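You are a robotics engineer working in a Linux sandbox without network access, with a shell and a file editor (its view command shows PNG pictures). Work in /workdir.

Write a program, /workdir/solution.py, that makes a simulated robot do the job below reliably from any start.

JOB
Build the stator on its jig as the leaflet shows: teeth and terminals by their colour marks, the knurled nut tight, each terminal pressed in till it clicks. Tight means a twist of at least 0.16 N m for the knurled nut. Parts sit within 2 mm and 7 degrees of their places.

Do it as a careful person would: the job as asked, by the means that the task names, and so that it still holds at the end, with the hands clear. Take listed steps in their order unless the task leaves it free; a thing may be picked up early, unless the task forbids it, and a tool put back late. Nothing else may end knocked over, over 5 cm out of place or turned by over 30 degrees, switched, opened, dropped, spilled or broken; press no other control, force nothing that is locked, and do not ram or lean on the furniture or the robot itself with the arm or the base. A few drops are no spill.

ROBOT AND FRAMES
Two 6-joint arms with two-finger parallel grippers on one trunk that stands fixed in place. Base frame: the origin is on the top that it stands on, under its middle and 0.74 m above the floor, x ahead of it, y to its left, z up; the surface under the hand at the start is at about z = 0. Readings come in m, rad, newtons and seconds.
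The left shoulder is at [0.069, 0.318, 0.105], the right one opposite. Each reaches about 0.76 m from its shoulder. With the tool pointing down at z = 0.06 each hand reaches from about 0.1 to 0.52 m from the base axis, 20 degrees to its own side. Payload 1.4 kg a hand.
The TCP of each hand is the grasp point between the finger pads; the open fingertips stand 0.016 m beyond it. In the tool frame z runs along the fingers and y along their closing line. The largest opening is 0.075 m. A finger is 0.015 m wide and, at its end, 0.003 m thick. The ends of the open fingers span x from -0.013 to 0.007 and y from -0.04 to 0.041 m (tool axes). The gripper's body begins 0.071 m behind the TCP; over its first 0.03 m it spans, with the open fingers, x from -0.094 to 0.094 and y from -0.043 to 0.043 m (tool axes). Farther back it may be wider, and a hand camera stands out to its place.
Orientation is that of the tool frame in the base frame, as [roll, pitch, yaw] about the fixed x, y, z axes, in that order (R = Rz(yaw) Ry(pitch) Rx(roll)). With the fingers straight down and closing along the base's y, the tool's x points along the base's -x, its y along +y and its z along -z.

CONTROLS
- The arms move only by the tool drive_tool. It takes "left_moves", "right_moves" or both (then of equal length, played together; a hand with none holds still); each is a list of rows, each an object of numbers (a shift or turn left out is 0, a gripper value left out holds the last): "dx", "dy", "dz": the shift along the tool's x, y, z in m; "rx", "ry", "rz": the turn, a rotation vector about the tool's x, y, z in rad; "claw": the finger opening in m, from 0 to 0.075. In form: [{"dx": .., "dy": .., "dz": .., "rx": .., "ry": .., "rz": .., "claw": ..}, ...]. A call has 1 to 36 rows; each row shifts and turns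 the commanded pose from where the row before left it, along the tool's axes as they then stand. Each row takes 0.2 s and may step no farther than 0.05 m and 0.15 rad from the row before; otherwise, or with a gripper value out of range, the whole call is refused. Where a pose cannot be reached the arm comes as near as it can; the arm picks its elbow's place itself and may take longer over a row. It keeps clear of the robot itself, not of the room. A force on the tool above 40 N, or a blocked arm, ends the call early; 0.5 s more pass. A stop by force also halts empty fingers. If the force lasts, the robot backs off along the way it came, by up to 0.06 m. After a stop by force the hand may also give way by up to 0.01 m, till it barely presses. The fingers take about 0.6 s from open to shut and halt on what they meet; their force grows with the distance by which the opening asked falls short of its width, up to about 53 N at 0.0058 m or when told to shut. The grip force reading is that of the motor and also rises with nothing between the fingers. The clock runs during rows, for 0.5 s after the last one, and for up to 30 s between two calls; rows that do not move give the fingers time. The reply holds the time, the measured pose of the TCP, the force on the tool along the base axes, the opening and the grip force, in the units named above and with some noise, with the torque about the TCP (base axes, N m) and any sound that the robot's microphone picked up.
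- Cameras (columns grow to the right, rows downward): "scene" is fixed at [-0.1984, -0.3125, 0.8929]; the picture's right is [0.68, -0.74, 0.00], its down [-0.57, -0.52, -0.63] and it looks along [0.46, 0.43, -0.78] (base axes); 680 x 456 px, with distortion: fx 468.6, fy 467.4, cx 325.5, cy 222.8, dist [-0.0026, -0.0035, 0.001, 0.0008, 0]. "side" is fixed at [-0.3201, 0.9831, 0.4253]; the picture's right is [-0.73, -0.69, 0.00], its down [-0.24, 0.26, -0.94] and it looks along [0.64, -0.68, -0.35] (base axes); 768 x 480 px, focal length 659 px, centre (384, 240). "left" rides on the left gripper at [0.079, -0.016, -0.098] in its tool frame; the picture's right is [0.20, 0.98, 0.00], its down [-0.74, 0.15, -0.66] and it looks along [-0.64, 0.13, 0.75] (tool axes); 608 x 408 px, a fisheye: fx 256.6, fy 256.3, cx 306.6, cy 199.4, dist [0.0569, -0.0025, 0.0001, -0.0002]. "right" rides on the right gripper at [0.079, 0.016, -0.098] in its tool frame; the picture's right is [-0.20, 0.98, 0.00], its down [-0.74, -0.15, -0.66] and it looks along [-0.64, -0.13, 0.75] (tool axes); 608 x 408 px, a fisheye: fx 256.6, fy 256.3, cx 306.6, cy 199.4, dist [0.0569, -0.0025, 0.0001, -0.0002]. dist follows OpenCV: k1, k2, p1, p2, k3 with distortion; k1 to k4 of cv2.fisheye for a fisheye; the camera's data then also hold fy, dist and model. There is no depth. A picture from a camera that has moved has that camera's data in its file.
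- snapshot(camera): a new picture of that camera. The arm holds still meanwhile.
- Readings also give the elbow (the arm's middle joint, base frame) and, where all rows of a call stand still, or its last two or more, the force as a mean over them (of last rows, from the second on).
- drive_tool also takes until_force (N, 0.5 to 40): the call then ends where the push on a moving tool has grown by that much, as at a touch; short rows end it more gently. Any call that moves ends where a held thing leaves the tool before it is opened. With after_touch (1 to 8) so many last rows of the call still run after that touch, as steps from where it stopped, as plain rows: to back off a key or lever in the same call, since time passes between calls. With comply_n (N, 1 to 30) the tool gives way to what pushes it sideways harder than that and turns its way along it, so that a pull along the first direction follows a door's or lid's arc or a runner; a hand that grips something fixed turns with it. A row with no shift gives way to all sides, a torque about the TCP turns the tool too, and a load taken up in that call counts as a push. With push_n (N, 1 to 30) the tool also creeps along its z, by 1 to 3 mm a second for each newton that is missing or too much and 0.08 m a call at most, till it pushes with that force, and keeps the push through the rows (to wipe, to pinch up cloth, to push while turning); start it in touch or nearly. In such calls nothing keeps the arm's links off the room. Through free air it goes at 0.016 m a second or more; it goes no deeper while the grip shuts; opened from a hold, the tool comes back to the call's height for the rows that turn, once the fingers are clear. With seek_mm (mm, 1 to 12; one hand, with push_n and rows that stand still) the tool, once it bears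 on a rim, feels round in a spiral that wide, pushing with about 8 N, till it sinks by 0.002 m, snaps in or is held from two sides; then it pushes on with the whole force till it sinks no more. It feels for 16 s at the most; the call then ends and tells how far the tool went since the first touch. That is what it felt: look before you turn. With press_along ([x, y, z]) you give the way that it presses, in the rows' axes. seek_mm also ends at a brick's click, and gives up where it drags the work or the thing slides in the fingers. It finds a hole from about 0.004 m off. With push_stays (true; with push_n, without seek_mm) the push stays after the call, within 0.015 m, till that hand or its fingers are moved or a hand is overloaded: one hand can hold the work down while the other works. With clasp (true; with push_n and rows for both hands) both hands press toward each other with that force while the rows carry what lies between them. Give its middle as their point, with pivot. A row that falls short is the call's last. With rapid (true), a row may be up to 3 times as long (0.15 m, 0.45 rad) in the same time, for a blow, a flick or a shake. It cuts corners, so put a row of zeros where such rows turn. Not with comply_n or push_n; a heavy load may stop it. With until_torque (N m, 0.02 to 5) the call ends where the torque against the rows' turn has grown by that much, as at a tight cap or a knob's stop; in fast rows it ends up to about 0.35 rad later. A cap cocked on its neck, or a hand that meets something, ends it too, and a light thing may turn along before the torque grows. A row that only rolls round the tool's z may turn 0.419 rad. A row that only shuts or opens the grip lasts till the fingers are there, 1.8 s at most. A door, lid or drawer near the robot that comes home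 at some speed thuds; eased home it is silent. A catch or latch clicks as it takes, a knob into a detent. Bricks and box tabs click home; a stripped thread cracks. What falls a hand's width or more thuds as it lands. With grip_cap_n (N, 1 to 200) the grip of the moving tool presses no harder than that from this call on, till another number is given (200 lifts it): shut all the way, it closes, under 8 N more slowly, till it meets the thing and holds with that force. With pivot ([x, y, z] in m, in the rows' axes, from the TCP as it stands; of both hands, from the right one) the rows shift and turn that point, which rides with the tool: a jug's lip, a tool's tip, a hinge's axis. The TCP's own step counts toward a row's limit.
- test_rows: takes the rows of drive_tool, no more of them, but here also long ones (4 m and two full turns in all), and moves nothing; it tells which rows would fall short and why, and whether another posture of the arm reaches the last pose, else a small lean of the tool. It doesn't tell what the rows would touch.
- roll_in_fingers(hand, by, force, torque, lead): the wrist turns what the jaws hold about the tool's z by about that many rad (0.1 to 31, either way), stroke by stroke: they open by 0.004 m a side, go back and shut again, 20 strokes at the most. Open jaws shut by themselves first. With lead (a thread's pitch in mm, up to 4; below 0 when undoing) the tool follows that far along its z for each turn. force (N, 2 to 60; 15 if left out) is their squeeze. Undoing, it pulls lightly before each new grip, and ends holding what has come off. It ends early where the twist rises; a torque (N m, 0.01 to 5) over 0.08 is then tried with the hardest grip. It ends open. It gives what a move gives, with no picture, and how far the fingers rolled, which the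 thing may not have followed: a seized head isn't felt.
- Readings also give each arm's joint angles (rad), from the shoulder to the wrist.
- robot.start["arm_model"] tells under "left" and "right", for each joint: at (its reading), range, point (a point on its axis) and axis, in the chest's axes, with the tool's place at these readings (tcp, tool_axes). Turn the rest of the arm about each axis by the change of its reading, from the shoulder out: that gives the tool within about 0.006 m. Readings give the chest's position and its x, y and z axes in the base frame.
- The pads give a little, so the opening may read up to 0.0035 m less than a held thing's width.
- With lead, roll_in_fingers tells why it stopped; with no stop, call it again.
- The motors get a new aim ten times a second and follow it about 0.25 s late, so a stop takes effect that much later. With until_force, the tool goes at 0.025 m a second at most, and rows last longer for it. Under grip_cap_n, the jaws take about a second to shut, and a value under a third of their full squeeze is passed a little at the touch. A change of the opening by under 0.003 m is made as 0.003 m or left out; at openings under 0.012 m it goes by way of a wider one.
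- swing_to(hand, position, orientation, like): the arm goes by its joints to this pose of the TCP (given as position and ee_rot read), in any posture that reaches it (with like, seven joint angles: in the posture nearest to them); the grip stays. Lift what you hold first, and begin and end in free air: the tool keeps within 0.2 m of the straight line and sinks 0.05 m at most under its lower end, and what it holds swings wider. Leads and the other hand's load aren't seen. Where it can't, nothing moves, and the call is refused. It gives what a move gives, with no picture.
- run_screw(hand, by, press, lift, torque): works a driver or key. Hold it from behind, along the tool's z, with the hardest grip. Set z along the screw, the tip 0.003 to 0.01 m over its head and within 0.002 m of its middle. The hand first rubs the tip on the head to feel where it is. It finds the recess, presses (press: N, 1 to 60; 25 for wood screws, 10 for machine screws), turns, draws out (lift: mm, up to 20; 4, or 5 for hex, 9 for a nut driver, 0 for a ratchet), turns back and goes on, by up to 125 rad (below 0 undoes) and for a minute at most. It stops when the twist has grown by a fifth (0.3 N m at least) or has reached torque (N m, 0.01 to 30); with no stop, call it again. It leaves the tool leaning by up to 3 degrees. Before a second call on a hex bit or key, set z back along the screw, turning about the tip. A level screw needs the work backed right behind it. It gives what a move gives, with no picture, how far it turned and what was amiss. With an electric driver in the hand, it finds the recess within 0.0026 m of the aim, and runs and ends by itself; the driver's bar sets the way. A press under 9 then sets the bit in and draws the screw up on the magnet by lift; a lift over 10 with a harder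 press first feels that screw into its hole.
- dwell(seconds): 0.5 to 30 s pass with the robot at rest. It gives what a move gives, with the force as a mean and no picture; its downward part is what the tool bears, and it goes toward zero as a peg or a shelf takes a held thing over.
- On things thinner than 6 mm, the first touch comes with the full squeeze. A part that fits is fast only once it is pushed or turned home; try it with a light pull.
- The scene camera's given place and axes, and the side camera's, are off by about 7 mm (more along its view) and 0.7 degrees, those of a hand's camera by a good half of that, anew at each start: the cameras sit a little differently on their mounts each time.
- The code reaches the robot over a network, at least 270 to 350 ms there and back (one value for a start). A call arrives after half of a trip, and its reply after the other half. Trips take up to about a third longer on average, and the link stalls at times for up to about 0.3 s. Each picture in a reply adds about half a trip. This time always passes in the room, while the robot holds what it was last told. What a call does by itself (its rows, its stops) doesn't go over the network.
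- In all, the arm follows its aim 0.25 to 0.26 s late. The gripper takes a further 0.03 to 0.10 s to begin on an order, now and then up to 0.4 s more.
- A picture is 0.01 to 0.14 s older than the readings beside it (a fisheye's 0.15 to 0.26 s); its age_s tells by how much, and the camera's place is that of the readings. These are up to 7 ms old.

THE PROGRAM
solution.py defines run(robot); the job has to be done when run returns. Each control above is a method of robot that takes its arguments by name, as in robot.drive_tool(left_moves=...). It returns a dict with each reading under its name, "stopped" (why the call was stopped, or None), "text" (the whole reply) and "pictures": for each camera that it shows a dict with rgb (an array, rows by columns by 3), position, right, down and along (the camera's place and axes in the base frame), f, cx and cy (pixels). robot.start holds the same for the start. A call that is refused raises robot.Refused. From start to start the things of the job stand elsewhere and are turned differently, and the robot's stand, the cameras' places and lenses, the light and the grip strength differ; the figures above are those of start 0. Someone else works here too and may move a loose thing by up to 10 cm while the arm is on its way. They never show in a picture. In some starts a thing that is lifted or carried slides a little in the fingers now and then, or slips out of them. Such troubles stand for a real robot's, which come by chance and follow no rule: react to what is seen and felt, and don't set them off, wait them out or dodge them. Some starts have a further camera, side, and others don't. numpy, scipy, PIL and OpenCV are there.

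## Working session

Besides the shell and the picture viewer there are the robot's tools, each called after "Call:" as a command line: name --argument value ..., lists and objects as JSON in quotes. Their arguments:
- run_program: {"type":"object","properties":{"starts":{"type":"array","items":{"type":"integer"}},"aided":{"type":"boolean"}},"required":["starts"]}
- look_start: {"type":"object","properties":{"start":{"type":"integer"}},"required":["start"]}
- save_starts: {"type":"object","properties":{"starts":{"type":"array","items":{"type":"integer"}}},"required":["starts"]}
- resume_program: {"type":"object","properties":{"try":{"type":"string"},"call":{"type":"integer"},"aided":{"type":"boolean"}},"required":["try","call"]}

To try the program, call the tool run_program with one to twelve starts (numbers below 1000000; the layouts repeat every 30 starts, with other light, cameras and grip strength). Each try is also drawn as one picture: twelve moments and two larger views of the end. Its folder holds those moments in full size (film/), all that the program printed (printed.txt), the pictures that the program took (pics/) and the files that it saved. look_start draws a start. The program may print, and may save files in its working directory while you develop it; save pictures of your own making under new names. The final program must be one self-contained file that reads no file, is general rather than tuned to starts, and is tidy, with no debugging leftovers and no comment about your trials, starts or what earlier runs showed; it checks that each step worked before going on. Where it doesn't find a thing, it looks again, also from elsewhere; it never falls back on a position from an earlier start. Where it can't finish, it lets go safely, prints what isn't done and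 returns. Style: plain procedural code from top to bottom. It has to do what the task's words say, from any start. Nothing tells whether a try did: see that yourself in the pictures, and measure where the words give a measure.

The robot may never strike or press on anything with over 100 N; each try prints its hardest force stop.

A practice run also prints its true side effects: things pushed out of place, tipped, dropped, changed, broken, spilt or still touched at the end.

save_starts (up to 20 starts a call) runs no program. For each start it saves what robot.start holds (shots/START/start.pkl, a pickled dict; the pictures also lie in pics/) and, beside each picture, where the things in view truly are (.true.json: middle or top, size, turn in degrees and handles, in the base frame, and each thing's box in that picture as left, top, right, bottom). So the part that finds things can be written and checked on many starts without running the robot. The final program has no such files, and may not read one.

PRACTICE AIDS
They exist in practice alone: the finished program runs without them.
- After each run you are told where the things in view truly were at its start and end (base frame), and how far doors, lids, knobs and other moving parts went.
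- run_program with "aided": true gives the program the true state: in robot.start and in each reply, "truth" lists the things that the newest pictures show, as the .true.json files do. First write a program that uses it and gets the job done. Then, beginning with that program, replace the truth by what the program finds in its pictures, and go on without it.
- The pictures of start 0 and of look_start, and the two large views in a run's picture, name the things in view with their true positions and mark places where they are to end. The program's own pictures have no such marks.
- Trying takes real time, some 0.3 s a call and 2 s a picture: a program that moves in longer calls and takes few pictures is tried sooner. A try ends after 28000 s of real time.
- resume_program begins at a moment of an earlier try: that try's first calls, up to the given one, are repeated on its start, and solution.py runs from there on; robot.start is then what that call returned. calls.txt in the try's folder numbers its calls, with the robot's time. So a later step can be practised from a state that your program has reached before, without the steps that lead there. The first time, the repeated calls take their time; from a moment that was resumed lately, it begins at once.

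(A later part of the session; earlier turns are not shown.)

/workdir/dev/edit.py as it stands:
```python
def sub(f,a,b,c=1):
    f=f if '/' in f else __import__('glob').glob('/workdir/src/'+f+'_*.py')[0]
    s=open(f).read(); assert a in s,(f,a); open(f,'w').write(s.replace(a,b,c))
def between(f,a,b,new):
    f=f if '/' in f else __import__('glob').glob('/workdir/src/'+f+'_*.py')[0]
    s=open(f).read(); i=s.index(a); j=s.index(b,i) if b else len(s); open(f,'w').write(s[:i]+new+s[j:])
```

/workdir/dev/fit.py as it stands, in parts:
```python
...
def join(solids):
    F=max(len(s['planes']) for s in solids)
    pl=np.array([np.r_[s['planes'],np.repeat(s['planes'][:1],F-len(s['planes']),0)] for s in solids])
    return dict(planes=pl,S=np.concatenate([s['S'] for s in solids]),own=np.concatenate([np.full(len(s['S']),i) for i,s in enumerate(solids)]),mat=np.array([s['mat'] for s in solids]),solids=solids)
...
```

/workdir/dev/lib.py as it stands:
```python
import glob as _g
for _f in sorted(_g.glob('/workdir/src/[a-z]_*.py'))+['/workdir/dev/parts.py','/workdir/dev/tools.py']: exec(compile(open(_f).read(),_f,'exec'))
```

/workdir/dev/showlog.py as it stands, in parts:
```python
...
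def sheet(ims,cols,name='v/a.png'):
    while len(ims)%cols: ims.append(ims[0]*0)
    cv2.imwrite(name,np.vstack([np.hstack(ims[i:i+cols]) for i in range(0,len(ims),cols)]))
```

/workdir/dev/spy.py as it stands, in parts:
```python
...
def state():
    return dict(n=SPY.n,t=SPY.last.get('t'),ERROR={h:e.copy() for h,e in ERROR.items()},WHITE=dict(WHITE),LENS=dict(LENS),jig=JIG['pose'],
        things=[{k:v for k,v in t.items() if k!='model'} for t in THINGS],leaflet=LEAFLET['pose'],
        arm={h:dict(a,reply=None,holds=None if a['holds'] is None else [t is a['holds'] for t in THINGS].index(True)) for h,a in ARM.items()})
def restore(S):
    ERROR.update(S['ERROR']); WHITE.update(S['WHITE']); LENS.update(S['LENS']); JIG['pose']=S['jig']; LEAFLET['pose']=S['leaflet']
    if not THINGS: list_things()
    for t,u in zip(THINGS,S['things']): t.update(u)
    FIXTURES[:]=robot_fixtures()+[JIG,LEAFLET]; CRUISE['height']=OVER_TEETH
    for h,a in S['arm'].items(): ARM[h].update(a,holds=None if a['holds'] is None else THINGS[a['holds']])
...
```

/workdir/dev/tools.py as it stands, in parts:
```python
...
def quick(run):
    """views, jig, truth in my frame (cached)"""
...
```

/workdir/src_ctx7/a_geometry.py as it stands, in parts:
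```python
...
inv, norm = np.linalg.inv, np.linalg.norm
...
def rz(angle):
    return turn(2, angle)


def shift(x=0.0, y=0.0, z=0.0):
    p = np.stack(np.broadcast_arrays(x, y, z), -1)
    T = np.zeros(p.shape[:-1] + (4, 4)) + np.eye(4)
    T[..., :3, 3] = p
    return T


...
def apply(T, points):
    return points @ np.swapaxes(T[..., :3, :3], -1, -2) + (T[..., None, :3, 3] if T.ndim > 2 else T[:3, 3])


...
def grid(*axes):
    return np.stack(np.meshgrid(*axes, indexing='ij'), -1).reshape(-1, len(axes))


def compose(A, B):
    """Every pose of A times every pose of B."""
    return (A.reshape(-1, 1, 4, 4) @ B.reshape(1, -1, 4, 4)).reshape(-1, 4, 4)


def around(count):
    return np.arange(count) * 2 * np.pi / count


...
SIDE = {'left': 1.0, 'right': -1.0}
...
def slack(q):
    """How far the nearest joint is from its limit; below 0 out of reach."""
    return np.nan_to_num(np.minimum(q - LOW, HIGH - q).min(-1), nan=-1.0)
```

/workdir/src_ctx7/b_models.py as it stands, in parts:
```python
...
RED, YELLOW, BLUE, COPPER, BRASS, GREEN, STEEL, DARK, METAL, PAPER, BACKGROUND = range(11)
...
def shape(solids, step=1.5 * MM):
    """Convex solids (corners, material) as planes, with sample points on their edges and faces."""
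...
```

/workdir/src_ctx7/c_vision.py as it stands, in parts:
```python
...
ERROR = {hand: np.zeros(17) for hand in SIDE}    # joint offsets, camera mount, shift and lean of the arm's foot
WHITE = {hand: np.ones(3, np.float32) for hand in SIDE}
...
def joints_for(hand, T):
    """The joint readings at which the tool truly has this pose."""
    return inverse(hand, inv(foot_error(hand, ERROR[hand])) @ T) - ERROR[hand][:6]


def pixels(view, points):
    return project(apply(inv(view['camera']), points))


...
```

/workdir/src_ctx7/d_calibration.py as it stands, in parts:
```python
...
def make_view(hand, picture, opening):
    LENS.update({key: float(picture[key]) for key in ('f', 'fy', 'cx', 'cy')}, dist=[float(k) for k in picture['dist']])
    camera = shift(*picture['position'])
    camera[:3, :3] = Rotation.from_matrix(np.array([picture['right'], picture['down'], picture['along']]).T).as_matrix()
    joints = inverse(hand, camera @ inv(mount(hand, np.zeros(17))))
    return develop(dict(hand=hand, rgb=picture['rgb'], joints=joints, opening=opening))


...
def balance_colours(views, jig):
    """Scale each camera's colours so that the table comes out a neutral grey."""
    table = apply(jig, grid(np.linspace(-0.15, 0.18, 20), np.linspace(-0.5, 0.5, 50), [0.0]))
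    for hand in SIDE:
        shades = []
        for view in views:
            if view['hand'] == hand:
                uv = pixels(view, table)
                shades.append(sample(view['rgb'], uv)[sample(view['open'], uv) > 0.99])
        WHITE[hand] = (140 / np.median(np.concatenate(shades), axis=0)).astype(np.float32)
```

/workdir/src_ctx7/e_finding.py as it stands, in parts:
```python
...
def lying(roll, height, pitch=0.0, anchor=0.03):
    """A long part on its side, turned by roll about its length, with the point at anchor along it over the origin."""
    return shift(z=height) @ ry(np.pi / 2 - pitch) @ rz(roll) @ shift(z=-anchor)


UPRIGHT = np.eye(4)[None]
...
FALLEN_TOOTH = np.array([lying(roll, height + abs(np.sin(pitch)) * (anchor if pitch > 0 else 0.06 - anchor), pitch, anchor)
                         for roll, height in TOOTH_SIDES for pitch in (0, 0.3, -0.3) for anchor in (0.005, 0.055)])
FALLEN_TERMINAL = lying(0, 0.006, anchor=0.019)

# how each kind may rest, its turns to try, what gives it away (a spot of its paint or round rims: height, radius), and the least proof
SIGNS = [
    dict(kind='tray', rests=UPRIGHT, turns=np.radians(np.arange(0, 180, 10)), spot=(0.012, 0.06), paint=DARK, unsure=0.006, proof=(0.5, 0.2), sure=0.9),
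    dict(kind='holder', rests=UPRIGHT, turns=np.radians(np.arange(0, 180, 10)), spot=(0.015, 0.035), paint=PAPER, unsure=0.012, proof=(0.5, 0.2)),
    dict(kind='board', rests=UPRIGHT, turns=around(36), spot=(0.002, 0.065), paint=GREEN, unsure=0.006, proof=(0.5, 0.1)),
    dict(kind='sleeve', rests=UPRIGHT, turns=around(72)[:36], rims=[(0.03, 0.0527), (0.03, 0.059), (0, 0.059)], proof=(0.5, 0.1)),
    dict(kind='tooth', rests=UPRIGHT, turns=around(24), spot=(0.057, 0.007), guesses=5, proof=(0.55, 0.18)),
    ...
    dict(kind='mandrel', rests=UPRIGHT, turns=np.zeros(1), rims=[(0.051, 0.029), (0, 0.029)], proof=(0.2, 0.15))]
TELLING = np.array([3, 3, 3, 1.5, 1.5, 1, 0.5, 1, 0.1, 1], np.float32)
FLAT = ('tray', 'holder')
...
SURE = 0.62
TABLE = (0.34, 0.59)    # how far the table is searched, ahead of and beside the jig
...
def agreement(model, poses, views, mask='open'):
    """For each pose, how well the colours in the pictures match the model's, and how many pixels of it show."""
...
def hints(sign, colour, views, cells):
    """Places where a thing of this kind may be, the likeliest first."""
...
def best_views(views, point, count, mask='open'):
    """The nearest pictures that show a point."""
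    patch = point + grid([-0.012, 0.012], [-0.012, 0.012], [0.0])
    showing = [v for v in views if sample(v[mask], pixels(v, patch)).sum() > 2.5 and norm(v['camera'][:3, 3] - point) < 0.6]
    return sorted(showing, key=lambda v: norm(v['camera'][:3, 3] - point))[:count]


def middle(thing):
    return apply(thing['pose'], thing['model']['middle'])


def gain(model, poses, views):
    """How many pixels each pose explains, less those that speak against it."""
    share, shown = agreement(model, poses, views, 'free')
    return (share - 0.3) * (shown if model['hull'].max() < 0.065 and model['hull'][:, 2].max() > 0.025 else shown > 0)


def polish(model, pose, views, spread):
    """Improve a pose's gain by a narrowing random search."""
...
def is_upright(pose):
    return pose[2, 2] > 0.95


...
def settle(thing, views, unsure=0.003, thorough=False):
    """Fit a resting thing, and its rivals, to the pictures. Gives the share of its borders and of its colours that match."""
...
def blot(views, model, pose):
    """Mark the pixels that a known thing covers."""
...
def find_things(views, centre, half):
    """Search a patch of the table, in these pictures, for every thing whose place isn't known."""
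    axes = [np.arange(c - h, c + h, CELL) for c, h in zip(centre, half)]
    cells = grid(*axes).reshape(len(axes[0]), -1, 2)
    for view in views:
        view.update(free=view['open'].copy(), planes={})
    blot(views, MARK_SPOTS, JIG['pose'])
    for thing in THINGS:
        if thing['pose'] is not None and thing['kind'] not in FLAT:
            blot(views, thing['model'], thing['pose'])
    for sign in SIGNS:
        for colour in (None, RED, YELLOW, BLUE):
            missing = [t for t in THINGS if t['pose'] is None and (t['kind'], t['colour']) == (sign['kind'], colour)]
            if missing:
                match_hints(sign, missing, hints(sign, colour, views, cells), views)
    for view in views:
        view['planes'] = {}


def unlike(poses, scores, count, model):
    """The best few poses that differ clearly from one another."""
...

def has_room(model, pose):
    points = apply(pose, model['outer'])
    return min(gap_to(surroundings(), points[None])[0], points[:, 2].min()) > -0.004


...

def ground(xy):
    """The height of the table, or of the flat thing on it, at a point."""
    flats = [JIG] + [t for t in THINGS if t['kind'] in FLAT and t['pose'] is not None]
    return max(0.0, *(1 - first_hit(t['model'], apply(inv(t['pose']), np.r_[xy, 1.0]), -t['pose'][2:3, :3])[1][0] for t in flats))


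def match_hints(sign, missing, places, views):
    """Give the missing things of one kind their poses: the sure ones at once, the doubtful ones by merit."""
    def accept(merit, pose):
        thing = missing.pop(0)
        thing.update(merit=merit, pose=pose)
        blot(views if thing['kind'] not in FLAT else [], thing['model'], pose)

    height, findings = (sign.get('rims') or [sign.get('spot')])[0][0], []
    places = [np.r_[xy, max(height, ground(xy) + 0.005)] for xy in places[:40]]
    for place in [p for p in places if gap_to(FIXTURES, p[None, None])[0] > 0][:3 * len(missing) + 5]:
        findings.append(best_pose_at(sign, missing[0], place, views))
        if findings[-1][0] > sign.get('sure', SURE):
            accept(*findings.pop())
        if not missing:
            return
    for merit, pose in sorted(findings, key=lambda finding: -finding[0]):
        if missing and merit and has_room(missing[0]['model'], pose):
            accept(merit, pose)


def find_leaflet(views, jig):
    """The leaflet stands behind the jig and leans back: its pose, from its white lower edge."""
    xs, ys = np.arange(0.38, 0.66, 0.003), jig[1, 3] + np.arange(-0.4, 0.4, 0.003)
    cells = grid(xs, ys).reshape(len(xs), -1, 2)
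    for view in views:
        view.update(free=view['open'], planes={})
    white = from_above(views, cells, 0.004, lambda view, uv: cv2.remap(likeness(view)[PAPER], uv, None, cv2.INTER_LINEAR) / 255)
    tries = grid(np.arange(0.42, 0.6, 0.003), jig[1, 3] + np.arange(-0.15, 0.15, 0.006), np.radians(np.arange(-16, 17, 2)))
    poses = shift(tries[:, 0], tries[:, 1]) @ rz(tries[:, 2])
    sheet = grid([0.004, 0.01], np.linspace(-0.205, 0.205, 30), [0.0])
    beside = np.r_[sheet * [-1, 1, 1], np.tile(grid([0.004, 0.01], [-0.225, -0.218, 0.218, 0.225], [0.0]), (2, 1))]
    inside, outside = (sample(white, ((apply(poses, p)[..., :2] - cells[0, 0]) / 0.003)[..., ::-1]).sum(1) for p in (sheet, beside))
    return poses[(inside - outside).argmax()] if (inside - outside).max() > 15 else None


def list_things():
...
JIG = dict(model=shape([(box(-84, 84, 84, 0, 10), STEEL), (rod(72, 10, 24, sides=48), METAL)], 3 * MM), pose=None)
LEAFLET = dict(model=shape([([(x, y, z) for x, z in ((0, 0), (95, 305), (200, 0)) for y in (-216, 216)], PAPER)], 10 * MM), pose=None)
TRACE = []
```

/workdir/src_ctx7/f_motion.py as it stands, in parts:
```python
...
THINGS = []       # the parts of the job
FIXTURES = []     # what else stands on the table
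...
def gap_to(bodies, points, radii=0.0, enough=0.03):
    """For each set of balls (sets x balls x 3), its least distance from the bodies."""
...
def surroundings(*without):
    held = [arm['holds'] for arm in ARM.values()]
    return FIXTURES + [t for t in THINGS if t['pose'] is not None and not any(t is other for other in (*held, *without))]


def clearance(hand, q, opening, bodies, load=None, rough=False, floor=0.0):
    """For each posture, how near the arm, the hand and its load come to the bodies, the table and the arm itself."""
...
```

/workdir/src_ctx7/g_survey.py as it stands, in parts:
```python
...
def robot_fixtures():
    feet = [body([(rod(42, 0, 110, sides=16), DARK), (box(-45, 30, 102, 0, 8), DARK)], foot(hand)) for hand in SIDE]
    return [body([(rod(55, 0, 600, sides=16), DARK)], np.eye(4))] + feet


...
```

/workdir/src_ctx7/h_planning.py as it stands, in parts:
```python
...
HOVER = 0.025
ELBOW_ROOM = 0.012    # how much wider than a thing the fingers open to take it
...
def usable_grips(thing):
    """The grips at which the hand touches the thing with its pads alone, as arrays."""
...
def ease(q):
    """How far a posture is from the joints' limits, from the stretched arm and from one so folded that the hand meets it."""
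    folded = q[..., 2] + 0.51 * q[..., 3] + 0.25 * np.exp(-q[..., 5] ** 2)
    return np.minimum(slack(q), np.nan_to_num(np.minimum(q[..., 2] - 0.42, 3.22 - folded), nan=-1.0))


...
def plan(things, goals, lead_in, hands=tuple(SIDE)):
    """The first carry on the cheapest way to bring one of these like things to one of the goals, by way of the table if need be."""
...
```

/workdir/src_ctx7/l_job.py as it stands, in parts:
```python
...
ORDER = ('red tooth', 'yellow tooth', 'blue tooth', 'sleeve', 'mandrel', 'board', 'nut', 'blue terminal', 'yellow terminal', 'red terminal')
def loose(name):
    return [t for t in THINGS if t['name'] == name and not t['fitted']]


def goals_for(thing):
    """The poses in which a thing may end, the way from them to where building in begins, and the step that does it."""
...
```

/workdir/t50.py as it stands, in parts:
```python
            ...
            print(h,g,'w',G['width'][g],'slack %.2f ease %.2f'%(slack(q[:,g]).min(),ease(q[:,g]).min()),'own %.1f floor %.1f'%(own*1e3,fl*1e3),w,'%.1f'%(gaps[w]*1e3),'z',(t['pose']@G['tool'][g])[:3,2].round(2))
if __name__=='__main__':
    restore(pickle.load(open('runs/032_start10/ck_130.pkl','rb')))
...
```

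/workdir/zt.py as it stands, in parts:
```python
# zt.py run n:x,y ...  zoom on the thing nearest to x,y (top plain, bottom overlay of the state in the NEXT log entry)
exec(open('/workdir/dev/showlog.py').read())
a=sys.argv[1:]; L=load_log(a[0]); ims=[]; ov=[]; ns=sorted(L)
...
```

```bash
cd /workdir; export OMP_NUM_THREADS=1 OPENBLAS_NUM_THREADS=1; mkdir -p data; cat > dev/collect.py <<'E'
exec(open('/workdir/dev/showlog.py').read())
for run in sorted(glob.glob('/workdir/runs/*')):
    name=os.path.basename(run); n=int(name.split('start')[1]); out=f'/workdir/data/{n%30:02d}_{name[:3]}_{n}.pkl'
    if os.path.exists(out) or not os.path.exists(run+'/log.pkl'): continue
    if os.path.exists(run+'/quick.pkl'):
        E,W,jig,T=pickle.load(open(run+'/quick.pkl','rb')); L=pickle.load(open(run+'/log.pkl','rb'))
    elif os.path.exists(run+'/debug.txt') and 'checkpoint survey' in open(run+'/debug.txt').read():
        k=int([l for l in open(run+'/debug.txt') if 'checkpoint survey' in l][0].split(']')[0][1:])
        S=pickle.load(open(run+f'/ck_{k}.pkl','rb')); E,W,jig=S['ERROR'],S['WHITE'],S['jig']
        L=[e for e in pickle.load(open(run+'/log.pkl','rb')) if e['n']<=k]
    else: continue
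    T={}
    for f in glob.glob(f'/workdir/shots/{n%30}/pics/*.true.json'):
        for t in json.load(open(f))['things']: T[t['name'],tuple(t['centre'])]=t
    for e in L:
        tr=e['truth']; tr=tr['things'] if isinstance(tr,dict) else tr
        for t in tr or []: T[t['name'],tuple(t['centre'])]=t
    pickle.dump(dict(E=E,W=W,jig=jig,truth=list(T.values()),pics=[(e['h'],e['pic'],e['r'][e['h']+'_grip_width']) for e in L]),open(out,'wb')); print(out[14:],len(L),len(T),end='; ')
E
python3 dev/collect.py
cat > dev/data.py <<'E'
exec(open('/workdir/dev/showlog.py').read())
def dbg(*a): pass
DATA=sorted(glob.glob('/workdir/data/??_*[0-9].pkl'))
def load(f):
    D=pickle.load(open(f,'rb')); ERROR.update(D['E']); WHITE.update(D['W']); JIG['pose']=D['jig']
    V=[make_view(*p) for p in D['pics']]
    if not THINGS: list_things()
    for t in THINGS: t.update(pose=None,merit=0.0,fitted=False,sure=False,shunned=[],near=None)
    return V,D
def load_found(f):
    S=pickle.load(open(f[:-4]+'.found','rb')); restore(S)
def choose(args):
    if len(args)==1 and args[0] in 'ab': return DATA['ab'.index(args[0])::2]
    return [f for f in DATA if any(os.path.basename(f).startswith(a) for a in args)]
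E
cat > t53.py <<'E'
exec(open('dev/data.py').read())
for f in choose(sys.argv[1:]):
    V,D=load(f); jig=JIG['pose']; t0=time.process_time()
    LEAFLET['pose']=find_leaflet(V,jig); FIXTURES[:]=robot_fixtures()+[JIG,LEAFLET]
    find_things(V,jig[:2,3],TABLE); dt=time.process_time()-t0
    pickle.dump(state(),open(f[:-4]+'.found','wb'))
    def same(t): return [u for u in THINGS if u['pose'] is not None and all(w in t['name'] for w in u['name'].split())]
    T=[t for t in D['truth'] if any(k in t['name'] for k in ('tooth','sleeve','mandrel','board','nut','terminal'))]
    A=np.array([t['centre'] for t in T if same(t)]); B=np.array([min((middle(u) for u in same(t)),key=lambda p:norm(p-t['centre'])) for t in T if same(t)])
    x=least_squares(lambda x:(apply(shift(x[0],x[1])@rz(x[2]),A)-B)[:,:2].ravel(),np.zeros(3),loss='cauchy',f_scale=0.003).x; X=shift(*x[:2])@rz(x[2])
    print(os.path.basename(f)[:-4],round(dt),'s missing',[t['name'] for t in THINGS if t['pose'] is None],'low',[(t['name'],round(float(t['merit']),2)) for t in THINGS if t['merit']<0.6 and t['pose'] is not None and t['kind'] not in FLAT],
          [(t['name'],middle(t).round(3).tolist(),is_upright(t['pose']),round(float(t['merit']),2)) for t in THINGS if t['kind']=='terminal' and t['pose'] is not None and middle(t)[2]>0.011])
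    for t in T:
        c=apply(X,np.array(t['centre'])); u=min(same(t),key=lambda u:norm(middle(u)-c),default=None)
        if u is None or norm(middle(u)-c)>0.008: print('   BAD',t['name'],c.round(3),t['tilt'],u and middle(u).round(3)); continue
        P=u['pose']; dy=(np.degrees(np.arctan2(P[1,0],P[0,0])-x[2])-t['yaw']+180)%360-180
        if 'tooth' in t['name'] and not t['tilt'] and abs(dy)>5: print('   YAW',t['name'],t['centre'],dy)
    if os.environ.get('V'):
        for r in TRACE:
            if os.environ['V'] in r[0]: print('     ',r[0],r[1].round(3),round(r[2],2),round(r[3],2),r[4],r[5],round(r[6]))
    TRACE.clear()
E
(python3 t53.py a > v/a.txt 2>&1 &  python3 t53.py b > v/b.txt 2>&1; wait); cat v/a.txt v/b.txt | cut -c1-220
```

```text
01_008_1.pkl 33 16; 03_008_3.pkl 34 17; 04_008_4.pkl 30 16; 06_008_6.pkl 34 16; 00_009_0.pkl 30 16; 10_009_10.pkl 30 16; 12_009_12.pkl 30 16; 13_009_13.pkl 30 16; 14_009_14.pkl 30 17; 15_009_15.pkl 30 16; 16_009_16.pkl 30 16; 17_009_17.pkl 30 17; 19_009_19.pkl 30 17; 02_009_2.pkl 30 16; 07_009_7.pkl 30 16; 08_009_8.pkl 30 16; 00_010_0.pkl 30 16; 02_010_2.pkl 30 16; 00_013_0.pkl 30 16; 01_013_1.pkl 30 16; 02_013_2.pkl 30 16; 05_013_5.pkl 30 16; 09_013_9.pkl 30 16; 10_032_10.pkl 30 16; 03_032_3.pkl 30 17; 04_032_4.pkl 30 16; 06_032_6.pkl 30 16; 07_032_7.pkl 30 16; 08_032_8.pkl 30 16; 11_033_11.pkl 30 16; 18_033_18.pkl 30 16; 20_033_20.pkl 30 16; 21_033_21.pkl 30 16; 22_033_22.pkl 30 16; 23_033_23.pkl 30 16; 24_033_24.pkl 30 16; 25_033_25.pkl 30 16; 26_033_26.pkl 30 16; 27_033_27.pkl 30 16; 28_033_28.pkl 30 16; 29_033_29.pkl 30 16; 00_009_0 10 s missing [] low [] []
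00_013_0 10 s missing [] low [] []
01_013_1 11 s missing [] low [] []
02_010_2 10 s missing [] low [] []
03_008_3 16 s missing [] low [] []
04_008_4 12 s missing [] low [] []
05_013_5 10 s missing [] low [] []
06_032_6 13 s missing [] low [] [('yellow terminal', [0.191, -0.596, 0.031], np.True_, 0.65)]
07_032_7 11 s missing [] low [] []
08_032_8 15 s missing [] low [] []
10_009_10 10 s missing [] low [] []
11_033_11 10 s missing ['tray'] low [] []
13_009_13 13 s missing [] low [] []
15_009_15 12 s missing [] low [] []
17_009_17 11 s missing [] low [] []
19_009_19 14 s missing [] low [] []
21_033_21 10 s missing [] low [] []
23_033_23 10 s missing [] low [('blue tooth', 0.43)] []
   BAD blue wound tooth [ 0.189 -0.104  0.011] 90 [ 0.156 -0.033  0.03 ]
25_033_25 10 s missing [] low [] [('yellow terminal', [0.223, -0.09, 0.019], np.True_, 0.81)]
27_033_27 10 s missing [] low [('blue tooth', 0.59)] []
   YAW blue wound tooth [0.088, 0.479, 0.031] 31.041340676971686
29_033_29 11 s missing [] low [] [('red terminal', [0.257, -0.619, 0.031], np.True_, 0.63)]
00_010_0 11 s missing [] low [] []
01_008_1 11 s missing [] low [] []
02_009_2 10 s missing [] low [] []
   YAW yellow wound tooth [0.134, 0.163, 0.031] 11.706896759287986
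02_013_2 10 s missing [] low [] []
03_032_3 13 s missing [] low [] []
04_032_4 11 s missing [] low [] []
06_008_6 13 s missing [] low [] [('yellow terminal', [0.19, -0.596, 0.032], np.True_, 0.66)]
07_009_7 11 s missing [] low [] []
08_009_8 14 s missing [] low [] []
09_013_9 11 s missing [] low [] []
10_032_10 10 s missing [] low [] []
12_009_12 12 s missing [] low [('yellow tooth', 0.59)] []
14_009_14 11 s missing [] low [] []
16_009_16 12 s missing [] low [] []
18_033_18 10 s missing [] low [] []
20_033_20 11 s missing [] low [] []
22_033_22 11 s missing [] low [] []
24_033_24 11 s missing [] low [] []
26_033_26 12 s missing [] low [] []
28_033_28 12 s missing [] low [] []
```

```bash
cd /workdir; export OMP_NUM_THREADS=1 OPENBLAS_NUM_THREADS=1; cat > t54.py <<'E'
exec(open('dev/data.py').read())
for f in DATA:
    load_found(f); print(os.path.basename(f)[:-4],[round(float(t['merit']),2) for t in THINGS if t['kind'] in FLAT],end=' | ')
E
python3 t54.py; echo; V=holder python3 t53.py 25; V="blue tooth" python3 t53.py 23
```

```text
00_009_0 [1.23, 1.29, 0.96] | 00_010_0 [1.24, 1.28, 1.1] | 00_013_0 [1.25, 1.3, 0.94] | 01_008_1 [1.28, 1.15, 1.07] | 01_013_1 [1.2, 1.29, 1.03] | 02_009_2 [1.14, 1.27, 0.86] | 02_010_2 [1.21, 1.28, 0.87] | 02_013_2 [1.25, 1.26, 0.88] | 03_008_3 [1.17, 1.26, 0.93] | 03_032_3 [1.24, 1.25, 0.92] | 04_008_4 [1.27, 1.23, 0.96] | 04_032_4 [1.23, 1.27, 0.99] | 05_013_5 [1.27, 1.3, 0.93] | 06_008_6 [1.21, 1.25, 1.0] | 06_032_6 [1.21, 1.23, 1.03] | 07_009_7 [1.23, 1.27, 0.9] | 07_032_7 [1.24, 1.23, 0.89] | 08_009_8 [1.23, 1.17, 0.91] | 08_032_8 [1.29, 1.13, 0.85] | 09_013_9 [1.28, 1.15, 1.03] | 10_009_10 [1.29, 1.24, 0.95] | 10_032_10 [1.29, 1.26, 0.96] | 11_033_11 [1.23, 0.0, 0.94] | 12_009_12 [1.32, 1.32, 0.92] | 13_009_13 [1.31, 1.27, 1.03] | 14_009_14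 [1.26, 1.27, 0.87] | 15_009_15 [1.29, 1.17, 0.87] | 16_009_16 [1.29, 1.17, 0.91] | 17_009_17 [1.29, 1.26, 0.88] | 18_033_18 [1.29, 0.69, 1.01] | 19_009_19 [1.26, 1.19, 1.02] | 20_033_20 [1.2, 1.29, 0.95] | 21_033_21 [1.28, 1.22, 0.97] | 22_033_22 [1.26, 1.23, 0.9] | 23_033_23 [1.29, 1.15, 1.05] | 24_033_24 [1.29, 1.27, 1.0] | 25_033_25 [1.16, 1.32, 0.71] | 26_033_26 [1.29, 0.86, 0.83] | 27_033_27 [1.32, 1.24, 0.9] | 28_033_28 [1.27, 1.08, 0.98] | 29_033_29 [1.29, 1.11, 1.05] | 
25_033_25 11 s missing [] low [] [('yellow terminal', [0.223, -0.09, 0.019], np.True_, 0.81)]
      holder [ 0.206 -0.146  0.009] 0.7 0.43 True 5 165
23_033_23 10 s missing [] low [('blue tooth', 0.43)] []
   BAD blue wound tooth [ 0.189 -0.104  0.011] 90 [ 0.156 -0.033  0.03 ]
      blue tooth [ 0.31  -0.641  0.03 ] 0.85 0.35 True 3 96
      blue tooth [ 0.363 -0.049  0.031] 0.78 0.54 True 5 -39
      blue tooth [ 0.358 -0.046  0.031] 0.71 0.24 True 5 153
      blue tooth [0.141 0.104 0.031] 0.72 0.53 True 5 -155
      blue tooth [0.141 0.104 0.031] 0.71 0.53 True 5 -155
      blue tooth [ 0.156 -0.035  0.029] 0.59 0.22 False 5 135
      blue tooth [ 0.156 -0.033  0.03 ] 0.62 0.18 True 5 133
```

```bash
cd /workdir; export OMP_NUM_THREADS=1 OPENBLAS_NUM_THREADS=1; cat > t55.py <<'E'
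# top-down mosaics with the found things
exec(open('dev/data.py').read())
def mosaic(V,z=0.012,res=0.002):
    jig=JIG['pose']; xs=np.arange(0.62,-0.04,-res); ys=np.arange(jig[1,3]+0.56,jig[1,3]-0.56,-res); cells=grid(xs,ys).reshape(len(xs),-1,2)
    P=np.dstack([cells,np.full(cells.shape[:2],z)]); tot=0; W=1e-9
    for v in V:
        uv=pixels(v,P).astype(np.float32); d=P-v['camera'][:3,3]; w=cv2.remap(v['open'],uv,None,0)*(np.abs(d[...,2])/norm(d,axis=2))**30/norm(d,axis=2)**6
        tot=tot+w[...,None]*cv2.remap(v['image'],uv,None,1); W=W+w
    im=np.clip(tot/W[...,None],0,255).astype(np.uint8)[...,::-1].copy()
    for t in THINGS:
        if t['pose'] is not None:
            p=apply(t['pose'],t['model']['hull']); uv=np.c_[(ys[0]-p[:,1])/res,(xs[0]-p[:,0])/res]
            cv2.polylines(im,[cv2.convexHull(uv.round().astype(np.int32))],True,(0,255,0),1)
    return im
if __name__=='__main__':
    ims=[]
    for f in choose(sys.argv[1:]):
        V,D=load(f); load_found(f); im=mosaic(V); cv2.putText(im,os.path.basename(f)[:2],(5,15),0,0.5,(0,255,255)); ims.append(im[:330,:560])
    sheet(ims,2)
E
python3 t55.py 11 18 25 26
```

```text
(no output)
```

View /workdir/v/a.png

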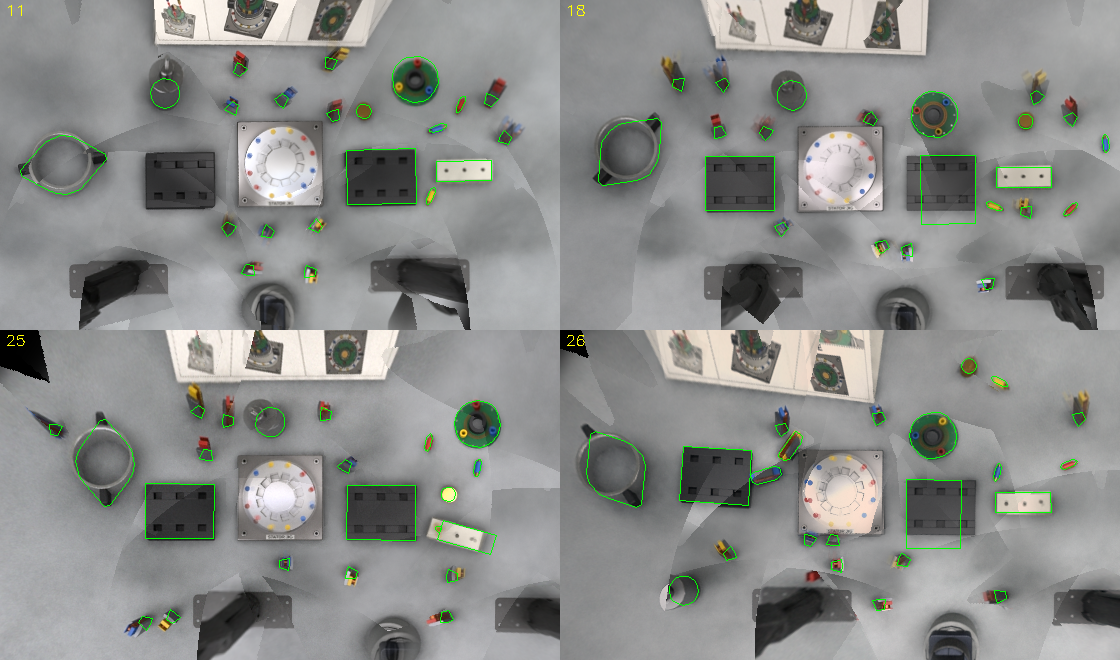

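```bash
cd /workdir; export OMP_NUM_THREADS=1 OPENBLAS_NUM_THREADS=1; cat > /tmp/ed.py <<'E'
exec(open('/workdir/dev/edit.py').read())
between('e',"# how each kind may rest","TELLING =",'''HOLSTERED_TERMINAL = shift(z=-0.008)    # standing in a hole of the holder

# how each kind may rest, its turns to try, what gives it away (a spot of its paint or round rims: height, radius), and the least proof
FLAT_SIGNS = [
    dict(kind='tray', rests=UPRIGHT, turns=around(36)[:18], spot=(0.012, 0.06), paint=DARK, unsure=0.008, guesses=4, proof=(0.5, 0.2), sure=1.0),
    dict(kind='holder', rests=UPRIGHT, turns=around(36)[:18], spot=(0.015, 0.035), paint=PAPER, unsure=0.012, guesses=3, proof=(0.5, 0.2), sure=0.85)]
PART_SIGNS = [
    dict(kind='board', rests=UPRIGHT, turns=around(36), spot=(0.002, 0.065), paint=GREEN, unsure=0.006, proof=(0.5, 0.1)),
    dict(kind='sleeve', rests=UPRIGHT, turns=around(72)[:36], rims=[(0.03, 0.0527), (0.03, 0.059), (0, 0.059)], proof=(0.5, 0.1)),
    dict(kind='tooth', rests=UPRIGHT, turns=around(24), spot=(0.057, 0.007), guesses=5, proof=(0.55, 0.18)),
    dict(kind='nut', rests=UPRIGHT, turns=np.zeros(1), spot=(0.018, 0.012), paint=BRASS, proof=(0.6, 0.2)),
    dict(kind='tooth', rests=FALLEN_TOOTH, turns=around(36), spot=(0.012, 0.007), guesses=8, proof=(0.55, 0.22)),
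    dict(kind='terminal', rests=HOLSTERED_TERMINAL[None], turns=np.zeros(1), spot=(0.026, 0.007), on=0.015, proof=(0.6, 0.22), sure=0.85),
    dict(kind='terminal', rests=FALLEN_TERMINAL[None], turns=around(24), spot=(0.006, 0.007), proof=(0.6, 0.22)),
    dict(kind='tooth', rests=FALLEN_TOOTH, turns=around(36), spot=(0.03, 0.007), guesses=8, proof=(0.55, 0.22)),
    dict(kind='terminal', rests=FALLEN_TERMINAL[None], turns=around(24), spot=(0.023, 0.007), proof=(0.6, 0.22)),
    dict(kind='mandrel', rests=UPRIGHT, turns=np.zeros(1), rims=[(0.051, 0.029), (0, 0.029)], proof=(0.2, 0.15))]
''')
sub('e',"FALLEN_TERMINAL = lying(0, 0.006, anchor=0.019)\n\n","FALLEN_TERMINAL = lying(0, 0.006, anchor=0.019)\n")
between('e',"    for sign in SIGNS:","    for view in views:\n        view['planes'] = {}",'''    for signs in (FLAT_SIGNS, PART_SIGNS):
        doubtful = []
        for sign in signs:
            for colour in (None, RED, YELLOW, BLUE):
                if missing(sign['kind'], colour):
                    doubtful += follow_hints(sign, colour, hints(sign, colour, views, cells), views)
        for finding in sorted(doubtful, key=lambda finding: -finding['merit']):
            accept(finding, views)
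''')
between('e',"def has_room","def ground",'''def has_room(thing):
    points = apply(thing['pose'], thing['model']['outer'])
    others = [other for other in surroundings() if (thing['kind'], other.get('kind')) != ('terminal', 'holder')]
    return min(gap_to(others, points[None])[0], points[:, 2].min()) > -0.004


def best_pose_at(sign, thing, place, views):
    """The thing in its likeliest pose at a hinted place, with that pose's merit: 0 if the pictures don't bear it out."""
    model, near = thing['model'], best_views(views, place, 5, 'free')
    lean = 0.1 if len(sign['rests']) > 1 else 0.0
    spread = np.array([sign.get('unsure', 0.003)] * 2 + [lean / 50, lean, lean, 0.15])
    base = 0.0 if sign['kind'] in FLAT else sign.get('on') or ground(place[:2])
    turns = compose(rz(sign['turns']), sign['rests'])
    poses = shift(*place[:2], base) @ turns
    if not lean:
        first = polish(model, poses[gain(model, poses, near[:4]).argmax()], near[:4], spread)
        poses = np.r_[poses, shift(*(apply(first, model['middle']) - apply(turns, model['middle'][None])[:, 0])[:, :2].T, base) @ turns]
    guesses = np.array([polish(model, pose, near[:4], spread)
                        for pose in unlike(poses, gain(model, poses, near[:4]), sign.get('guesses', 1), model)]).reshape(-1, 4, 4)
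    gains = gain(model, guesses, near) * (agreement(model, guesses, near, 'free')[0] > 0.9 * sign['proof'][0])
    best = dict(thing, merit=0.0)
    for pose in unlike(guesses, gains * (gains > 0.55 * gains.max(initial=0)), 4, model):
        guess = dict(thing, pose=pose)
        support, share = settle(guess, near, sign.get('unsure', 0.003))
        TRACE.append((thing['name'], middle(guess), share, support, has_room(guess), len(near), np.degrees(np.arctan2(*guess['pose'][[1, 0], 0]))))
        if share > sign['proof'][0] and support > sign['proof'][1] and has_room(guess) and support + 0.4 * share > best['merit']:
            best = dict(guess, merit=support + 0.4 * share)
    return best


''')
between('e',"def match_hints","def find_leaflet",'''def missing(kind, colour):
    return [t for t in THINGS if t['pose'] is None and (t['kind'], t['colour']) == (kind, colour)]


def accept(finding, views):
    """Give a missing thing the pose that was found, if there is still room for it."""
    for thing in missing(finding['kind'], finding['colour'])[:1]:
        if finding['merit'] and has_room(finding):
            thing['pose'], thing['merit'] = finding['pose'], finding['merit']
            blot(views if thing['kind'] not in FLAT else [], thing['model'], thing['pose'])


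def follow_hints(sign, colour, places, views):
    """Look for the missing things of one kind at these places. Sure findings are accepted at once, doubtful ones given back."""
    height, doubtful = (sign.get('rims') or [sign.get('spot')])[0][0], []
    places = [np.r_[xy, max(height, ground(xy) + 0.005)] for xy in places[:40]]
    for place in [p for p in places if gap_to(FIXTURES, p[None, None])[0] > 0][:3 * len(missing(sign['kind'], colour)) + 5]:
        for thing in missing(sign['kind'], colour)[:1]:
            doubtful.append(best_pose_at(sign, thing, place, views))
            if doubtful[-1]['merit'] > sign.get('sure', SURE):
                accept(doubtful.pop(), views)
    return doubtful


''')
E
python3 /tmp/ed.py; (python3 t53.py a > v/a.txt 2>&1 &  python3 t53.py b > v/b.txt 2>&1; wait); cat v/a.txt v/b.txt | grep -v "missing \[\] low \[\] \[\]" | cut -c1-220; cat v/a.txt v/b.txt | awk '{printf $2" "}'; python3 t54.py
```

```text
06_032_6 13 s missing [] low [] [('yellow terminal', [0.191, -0.608, 0.021], np.False_, 0.62)]
25_033_25 11 s missing [] low [] [('yellow terminal', [0.221, -0.089, 0.027], np.True_, 1.1)]
27_033_27 14 s missing [] low [('blue tooth', 0.59)] []
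   YAW blue wound tooth [0.088, 0.479, 0.031] 31.041340676971686
29_033_29 11 s missing [] low [] [('red terminal', [0.259, -0.623, 0.024], np.True_, 0.73)]
   YAW yellow wound tooth [0.134, 0.163, 0.031] 11.706896759287986
06_008_6 13 s missing [] low [] [('yellow terminal', [0.191, -0.6, 0.024], np.True_, 0.83)]
12_009_12 12 s missing [] low [('yellow tooth', 0.59)] []
10 10 10 10 15 11 9 13 11 14 10 10 12 12 11 13 10 11 11 14 blue 11 10 11 10 yellow 10 13 11 13 11 13 10 9 12 11 11 9 10 10 11 12 12 00_009_0 [1.23, 1.29, 0.98] | 00_010_0 [1.24, 1.29, 1.1] | 00_013_0 [1.25, 1.3, 0.95] | 01_008_1 [1.29, 1.14, 1.07] | 01_013_1 [1.2, 1.29, 1.03] | 02_009_2 [1.15, 1.27, 0.86] | 02_010_2 [1.22, 1.28, 0.87] | 02_013_2 [1.26, 1.26, 0.89] | 03_008_3 [1.17, 1.27, 0.97] | 03_032_3 [1.24, 1.26, 0.95] | 04_008_4 [1.28, 1.24, 0.96] | 04_032_4 [1.23, 1.27, 0.99] | 05_013_5 [1.27, 1.3, 0.95] | 06_008_6 [1.21, 1.24, 1.01] | 06_032_6 [1.21, 1.23, 1.03] | 07_009_7 [1.23, 1.27, 0.92] | 07_032_7 [1.24, 1.23, 0.91] | 08_009_8 [1.23, 1.17, 0.91] | 08_032_8 [1.28, 1.14, 0.85] | 09_013_9 [1.28, 1.16, 1.05] | 10_009_10 [1.29, 1.24, 0.95] | 10_032_10 [1.29, 1.27, 0.98] | 11_033_11 [1.3, 1.23, 0.94] | 12_009_12 [1.32, 1.32, 0.92] | 13_009_13 [1.31, 1.27, 1.03] | 14_009_14 [1.27, 1.27, 0.87] | 15_009_15 [1.29, 1.17, 0.93] | 16_009_16 [1.29, 1.17, 0.92] | 17_009_17 [1.29, 1.26, 0.91] | 18_033_18 [1.29, 1.19, 1.01] | 19_009_19 [1.26, 1.18, 1.02] | 20_033_20 [1.2, 1.29, 0.95] | 21_033_21 [1.28, 1.22, 1.0] | 22_033_22 [1.26, 1.23, 0.91] | 23_033_23 [1.29, 1.16, 1.05] | 24_033_24 [1.29, 1.28, 1.0] | 25_033_25 [1.16, 1.32, 0.71] | 26_033_26 [1.29, 1.23, 0.86] | 27_033_27 [1.32, 1.24, 0.91] | 28_033_28 [1.28, 1.08, 0.99] | 29_033_29 [1.29, 1.12, 1.05] | 
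```

```bash
cd /workdir; export OMP_NUM_THREADS=1 OPENBLAS_NUM_THREADS=1; cat > /tmp/ed.py <<'E'
exec(open('/workdir/dev/edit.py').read())
sub('e',"spot=(0.006, 0.007), proof=(0.6, 0.22))","spot=(0.006, 0.007), proof=(0.6, 0.22), sure=0.85)")
sub('e',"spot=(0.023, 0.007), proof=(0.6, 0.22))","spot=(0.023, 0.007), proof=(0.6, 0.22), sure=0.85)")
E
python3 /tmp/ed.py; V=holder python3 t53.py 06 25 | cut -c1-200
cat > t56.py <<'E'
# planner test
exec(open('dev/data.py').read())
def sim(name):
    out=''
    for k in range(6):
        things=loose(name); goals,lead,_=goals_for(things[0])
        p=choose_step(things,goals,lead) if 'choose_step' in globals() else plan(things,goals,lead)
        if p is None:
            t=things[0]; pickle.dump(state(),open('data/fail_%s_%s.state'%(TAG,name.replace(' ','_')),'wb'))
            out+='FAIL'+str([(middle(t).round(3).tolist(),'up' if is_upright(t['pose']) else 'lying') for t in things]); p=dict(thing=t,target=goals[0],goal=0)
        else:
            out+=('' if p['thing']['name']==name else '['+p['thing']['name']+']')+p['hand'][0]+('' if is_upright(p['thing']['pose']) or 'term' in name else '_')+(str(p['grip'][1]) if p['goal'] is None else '')+p.get('note','')
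        p['thing']['pose']=p['target']
        if p['goal'] is not None: p['thing']['fitted']=True; return out
    return out+'LOOP'
seen=set()
for f in choose(sys.argv[1:]) if sys.argv[1] not in 'ab' else [f for i,f in enumerate({os.path.basename(f)[:2]:f for f in DATA}.values()) if i%2=='ab'.index(sys.argv[1])]:
    load_found(f); TAG=os.path.basename(f)[:2]; t0=time.process_time(); o=[]
    for name in ORDER:
        while loose(name): o.append(('' if 'tooth' in name else name[0].upper()+':')+sim(name))
    print(TAG,round(time.process_time()-t0),' '.join(o))
E
(python3 t56.py a > v/a.txt 2>&1 &  python3 t56.py b > v/b.txt 2>&1; wait); sort v/a.txt v/b.txt | cut -c1-260
```

```text
06_008_6 15 s missing [] low [] [('yellow terminal', [0.191, -0.6, 0.024], np.True_, 0.83)]
      holder [ 0.199 -0.634  0.008] 0.84 0.67 True 5 13
      holder [ 0.199 -0.634  0.008] 0.84 0.67 True 5 13
06_032_6 13 s missing [] low [] [('yellow terminal', [0.191, -0.6, 0.024], np.True_, 0.7)]
      holder [ 0.2   -0.636  0.007] 0.87 0.68 True 4 13
25_033_25 11 s missing [] low [] [('yellow terminal', [0.221, -0.089, 0.027], np.True_, 1.1)]
      holder [ 0.206 -0.147  0.009] 0.69 0.43 True 5 165
      holder [-0.082 -0.169  0.007] 0.33 0.26 True 4 179
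      holder [-0.025 -0.162  0.007] 0.43 0.08 True 4 167
      holder [-0.072  0.66   0.008] 0.51 0.32 True 1 0
      holder [-0.051  0.642  0.007] 0.55 0.06 True 1 40
      holder [-0.064  0.666  0.008] 0.56 0.06 True 1 31
      holder [-0.031  0.372  0.008] 0.46 0.11 True 3 22
      holder [-0.054  0.331  0.008] 0.56 0.06 True 3 36
      holder [-0.074  0.324  0.007] 0.49 0.3 True 3 0
00 4 l l l l14l l l l l l l l l S:l M:l B:l N:r0l B:r7l Y:l13l R:r6l
01 4 l l l r7l l l l l l l r2l FAIL[([0.111, 0.359, 0.031], 'up')] S:l M:l B:l N:l96l B:FAIL[([0.152, -0.261, 0.007], 'lying')] Y:r9l R:r7l
02 4 r l l r43r l r l r r l r r21l S:l M:l B:r N:r0l B:r Y:r14r R:r7l
03 8 l l r r59r l l r r47r l l l r_103r_95r S:l M:l B:r N:r B:r7r Y:r R:r5l
04 12 r r r r32r r r r r r r r r_112r_114r S:l M:r B:r N:r B:r Y:r R:r6r
05 2 r r r r r r r r r r r r46r S:l M:r B:r N:r B:r14r Y:r12r R:r6r
06 24 r r r r47r r r r r_84r_78r r r r r_66l_58r S:l M:r B:r N:r B:r7r Y:FAIL[([0.191, -0.6, 0.024], 'up')] R:FAIL[([0.374, -0.529, 0.005], 'lying')]
07 5 r r r r48r r r r r r r r r_62r S:l M:r B:r N:r B:r Y:r14r R:r6r
08 5 r r l r22r l l l r_114r r l l r_45r S:l M:l B:r N:r B:FAIL[([0.144, -0.298, 0.007], 'lying')] Y:r6r R:r7l
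09 3 l l l l12l l l l l l l l l S:l M:l B:l N:l B:FAIL[([0.045, -0.071, 0.009], 'lying')] Y:r10l R:r7l
10 6 l l r FAIL[([0.341, 0.122, 0.016], 'lying')] l l l r20l l l l2l r6l S:l M:l B:l N:r2l B:r14l Y:r R:r7l
11 3 r r r l15l r r l r r r l l44l S:l M:l B:r N:r B:r Y:r5r R:r6r
12 11 l l l l96l l l l r l l l r_125l_114l S:l M:l B:l N:l96l B:l Y:l14l R:r14l
13 7 r l r l r l l r31r l r l l_66l_58l S:l M:r B:r N:r0l B:l9r Y:r6r R:r
14 15 r r l l21r l r r l r r l33l r_84r_78r S:l M:l B:r N:r B:r Y:r14r R:r
15 3 r r r7r FAIL[([0.421, -0.193, 0.009], 'lying')] r l r r r r r r8r S:l M:r B:r N:r B:r Y:r R:r
16 6 l r7l r114l FAIL[([0.141, 0.299, 0.031], 'up')] l l l l_58l l l l l S:l M:l B:l N:r10l B:l Y:l7l R:l7l
17 3 l r r l l r r l_114l r l r l3l S:l M:r B:r N:r B:r14r Y:r R:r
18 4 l l l r6r l r l r0r l l l r31r S:l M:l B:l N:r0l B:r Y:l R:r5l
19 10 r r r r7r r l r10r r_80r r r r15r l_78l S:l M:r B:r N:r B:r Y:r8r R:r
20 8 l l l r_16l l l l l35l l l l r S:l M:l B:r N:r0l B:FAIL[([0.129, -0.322, 0.006], 'lying')] Y:r14r R:r6l
21 3 r r r l r l l r7r l l r l3l S:l M:l B:r N:r B:r6r Y:r10r R:r
22 3 r l r l4r r r l r47r r r r r S:l M:r B:r N:r B:r13r Y:r6r R:r14r
23 3 r r r r31r r r r r2r r r r r_48r S:l M:r B:r N:r B:r6r Y:r6r R:r
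24 4 r r l8r l22r r r r r r r r r34r S:l M:r B:r N:r B:r6r Y:r R:r14r
25 3 l l l r43r l l l l l l l l0l S:l M:l B:r N:l B:r7l Y:FAIL[([0.221, -0.089, 0.027], 'up')] R:l
26 9 l l l r45l l l r FAIL[([0.387, 0.321, 0.012], 'lying')] l l l l_84l_35l S:l M:l B:l N:l18l B:l7l Y:r7l R:l
27 2 l l l r8l l l l l l l l l S:l M:l B:r N:l B:r14l Y:l R:r7l
28 4 r l l l4l l l l l3l l l r FAIL[([0.368, -0.121, 0.013], 'lying')] S:l M:l B:l N:r2l B:l Y:r R:r7l
29 12 r r r r3r r r r l_114l7r r r r r31r S:l M:r B:r N:r B:r7r Y:r7r R:r
```

```bash
cd /workdir; export OMP_NUM_THREADS=1 OPENBLAS_NUM_THREADS=1; cat > t57.py <<'E'
exec(open('dev/data.py').read())
exec(open('t55.py').read().split("if __name__")[0].split('\n',2)[2])
def why(t):
    G=usable_grips(t); hv=shift(z=np.array([HOVER,HOVER/2,0])); rows=[]
    for h in SIDE:
        q=joints_for(h,(hv@t['pose'])[:,None]@G['tool']); ok=slack(q).min(0)>0
        for g in np.nonzero(ok)[0]:
            gaps={o.get('name',['pole','footL','footR','jig','leaflet'][min(i,4)]):clearance(h,q[:,g],G['width'][g]+ELBOW_ROOM,[o],floor=-1).min() for i,o in enumerate(surroundings(t))}
            gaps=dict(own=clearance(h,q[:,g],G['width'][g]+ELBOW_ROOM,[],floor=-1).min(),floor=clearance(h,q[:,g],G['width'][g]+ELBOW_ROOM,[],floor=-0.006).min(),**gaps)
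            w=min(gaps,key=gaps.get); rows.append((min(gaps[w],ease(q[:,g]).min()/10),f"{h[0]}{g} e{ease(q[:,g]).min():.2f} {w} {gaps[w]*1e3:.1f}"))
    return [r for _,r in sorted(rows,reverse=True)[:4]]
ims=[]
for f in sorted(glob.glob('data/fail_*.state')):
    restore(pickle.load(open(f,'rb'))); tag=f.split('_')[1]; t=loose(' '.join(f[:-6].split('_')[2:]))[0]
    print(tag,t['name'],middle(t).round(3),'axis',t['pose'][:3,2].round(2),'x',t['pose'][:3,0].round(2),why(t))
E
python3 t57.py
```

```text
01 blue terminal [ 0.152 -0.261  0.007] axis [-0.04 -1.    0.  ] x [-0. -0. -1.] ['l9 e0.58 footR 1.3', 'r10 e0.00 floor 8.2', 'r11 e-0.01 floor 8.2', 'r12 e-0.04 own 5.1']
01 blue tooth [0.111 0.359 0.031] axis [0. 0. 1.] x [ 0.09 -1.    0.  ] ['l79 e-0.01 own -2.1', 'l78 e0.00 own -2.4', 'l96 e-0.01 own -3.9', 'l12 e-0.07 own -6.9']
06 red terminal [ 0.374 -0.529  0.005] axis [ 0.21 -0.98 -0.01] x [-0.    0.01 -1.  ] ['r6 e0.44 floor 6.2', 'r7 e0.62 floor 6.1', 'r8 e0.81 floor 6.1', 'r9 e0.84 floor 6.1']
06 yellow terminal [ 0.191 -0.6    0.024] axis [-0.  0.  1.] x [ 0.87 -0.49  0.  ] ['r3 e0.36 floor -15.0', 'r4 e0.24 floor -37.6', 'r5 e0.09 floor -59.8']
08 blue terminal [ 0.144 -0.298  0.007] axis [ 0.97  0.24 -0.  ] x [-0. -0. -1.] ['r3 e0.02 own -21.3', 'r4 e-0.03 own -30.2', 'r9 e-0.34 own -31.0', 'r8 e-0.30 own -36.1']
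09 blue terminal [ 0.045 -0.071  0.009] axis [ 0.19  0.98 -0.  ] x [ 0. -0. -1.] ['r9 e0.14 pole -26.8', 'r8 e0.21 pole -40.7', 'l16 e0.66 pole -42.9', 'r3 e0.22 pole -44.3']
10 red tooth [0.341 0.122 0.016] axis [0.37 0.89 0.28] x [-0.13 -0.25  0.96] ['l49 e0.51 red tooth 1.6', 'l47 e0.47 red tooth -0.9', 'l46 e0.43 jig -1.9', 'l48 e0.50 red tooth -2.3']
15 red tooth [ 0.421 -0.193  0.009] axis [ 0.94 -0.34 -0.  ] x [-0.33 -0.91  0.27] ['r124 e0.74 floor 5.7', 'l125 e0.53 red tooth 2.8', 'r125 e0.84 red tooth 2.8', 'r123 e0.54 blue tooth 0.9']
16 red tooth [0.141 0.299 0.031] axis [ 0. -0.  1.] x [-0.96  0.28  0.  ] ['r22 e0.93 pole -3.3', 'r21 e0.57 pole -4.8', 'l39 e-0.03 own -6.6', 'r99 e1.15 pole -7.5']
20 blue terminal [ 0.129 -0.322  0.006] axis [ 0.18  0.98 -0.  ] x [ 0. -0. -1.] ['l2 e0.71 footR -12.3', 'l1 e0.59 footR -14.7', 'r10 e-0.13 own -16.2', 'l0 e0.46 footR -17.2']
25 yellow terminal [ 0.221 -0.089  0.027] axis [-0.  0.  1.] x [ 0.97 -0.23  0.  ] ['r3 e0.16 pole -12.4', 'r2 e0.45 pole -17.2', 'l3 e0.52 pole -23.6', 'r1 e0.44 pole -23.6']
26 yellow tooth [0.387 0.321 0.012] axis [ 0.82 -0.57  0.02] x [-0.56 -0.8   0.24] ['l126 e0.61 jig 2.4', 'l125 e0.65 jig 2.0', 'l122 e0.39 jig 1.9', 'l120 e0.07 jig 1.9']
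28 blue tooth [ 0.368 -0.121  0.013] axis [ 0.8  -0.6   0.04] x [-0.59 -0.78  0.2 ] ['r119 e0.03 board -1.9', 'r109 e0.27 board -2.3', 'r110 e0.21 board -2.5', 'r108 e0.33 board -2.5']
```

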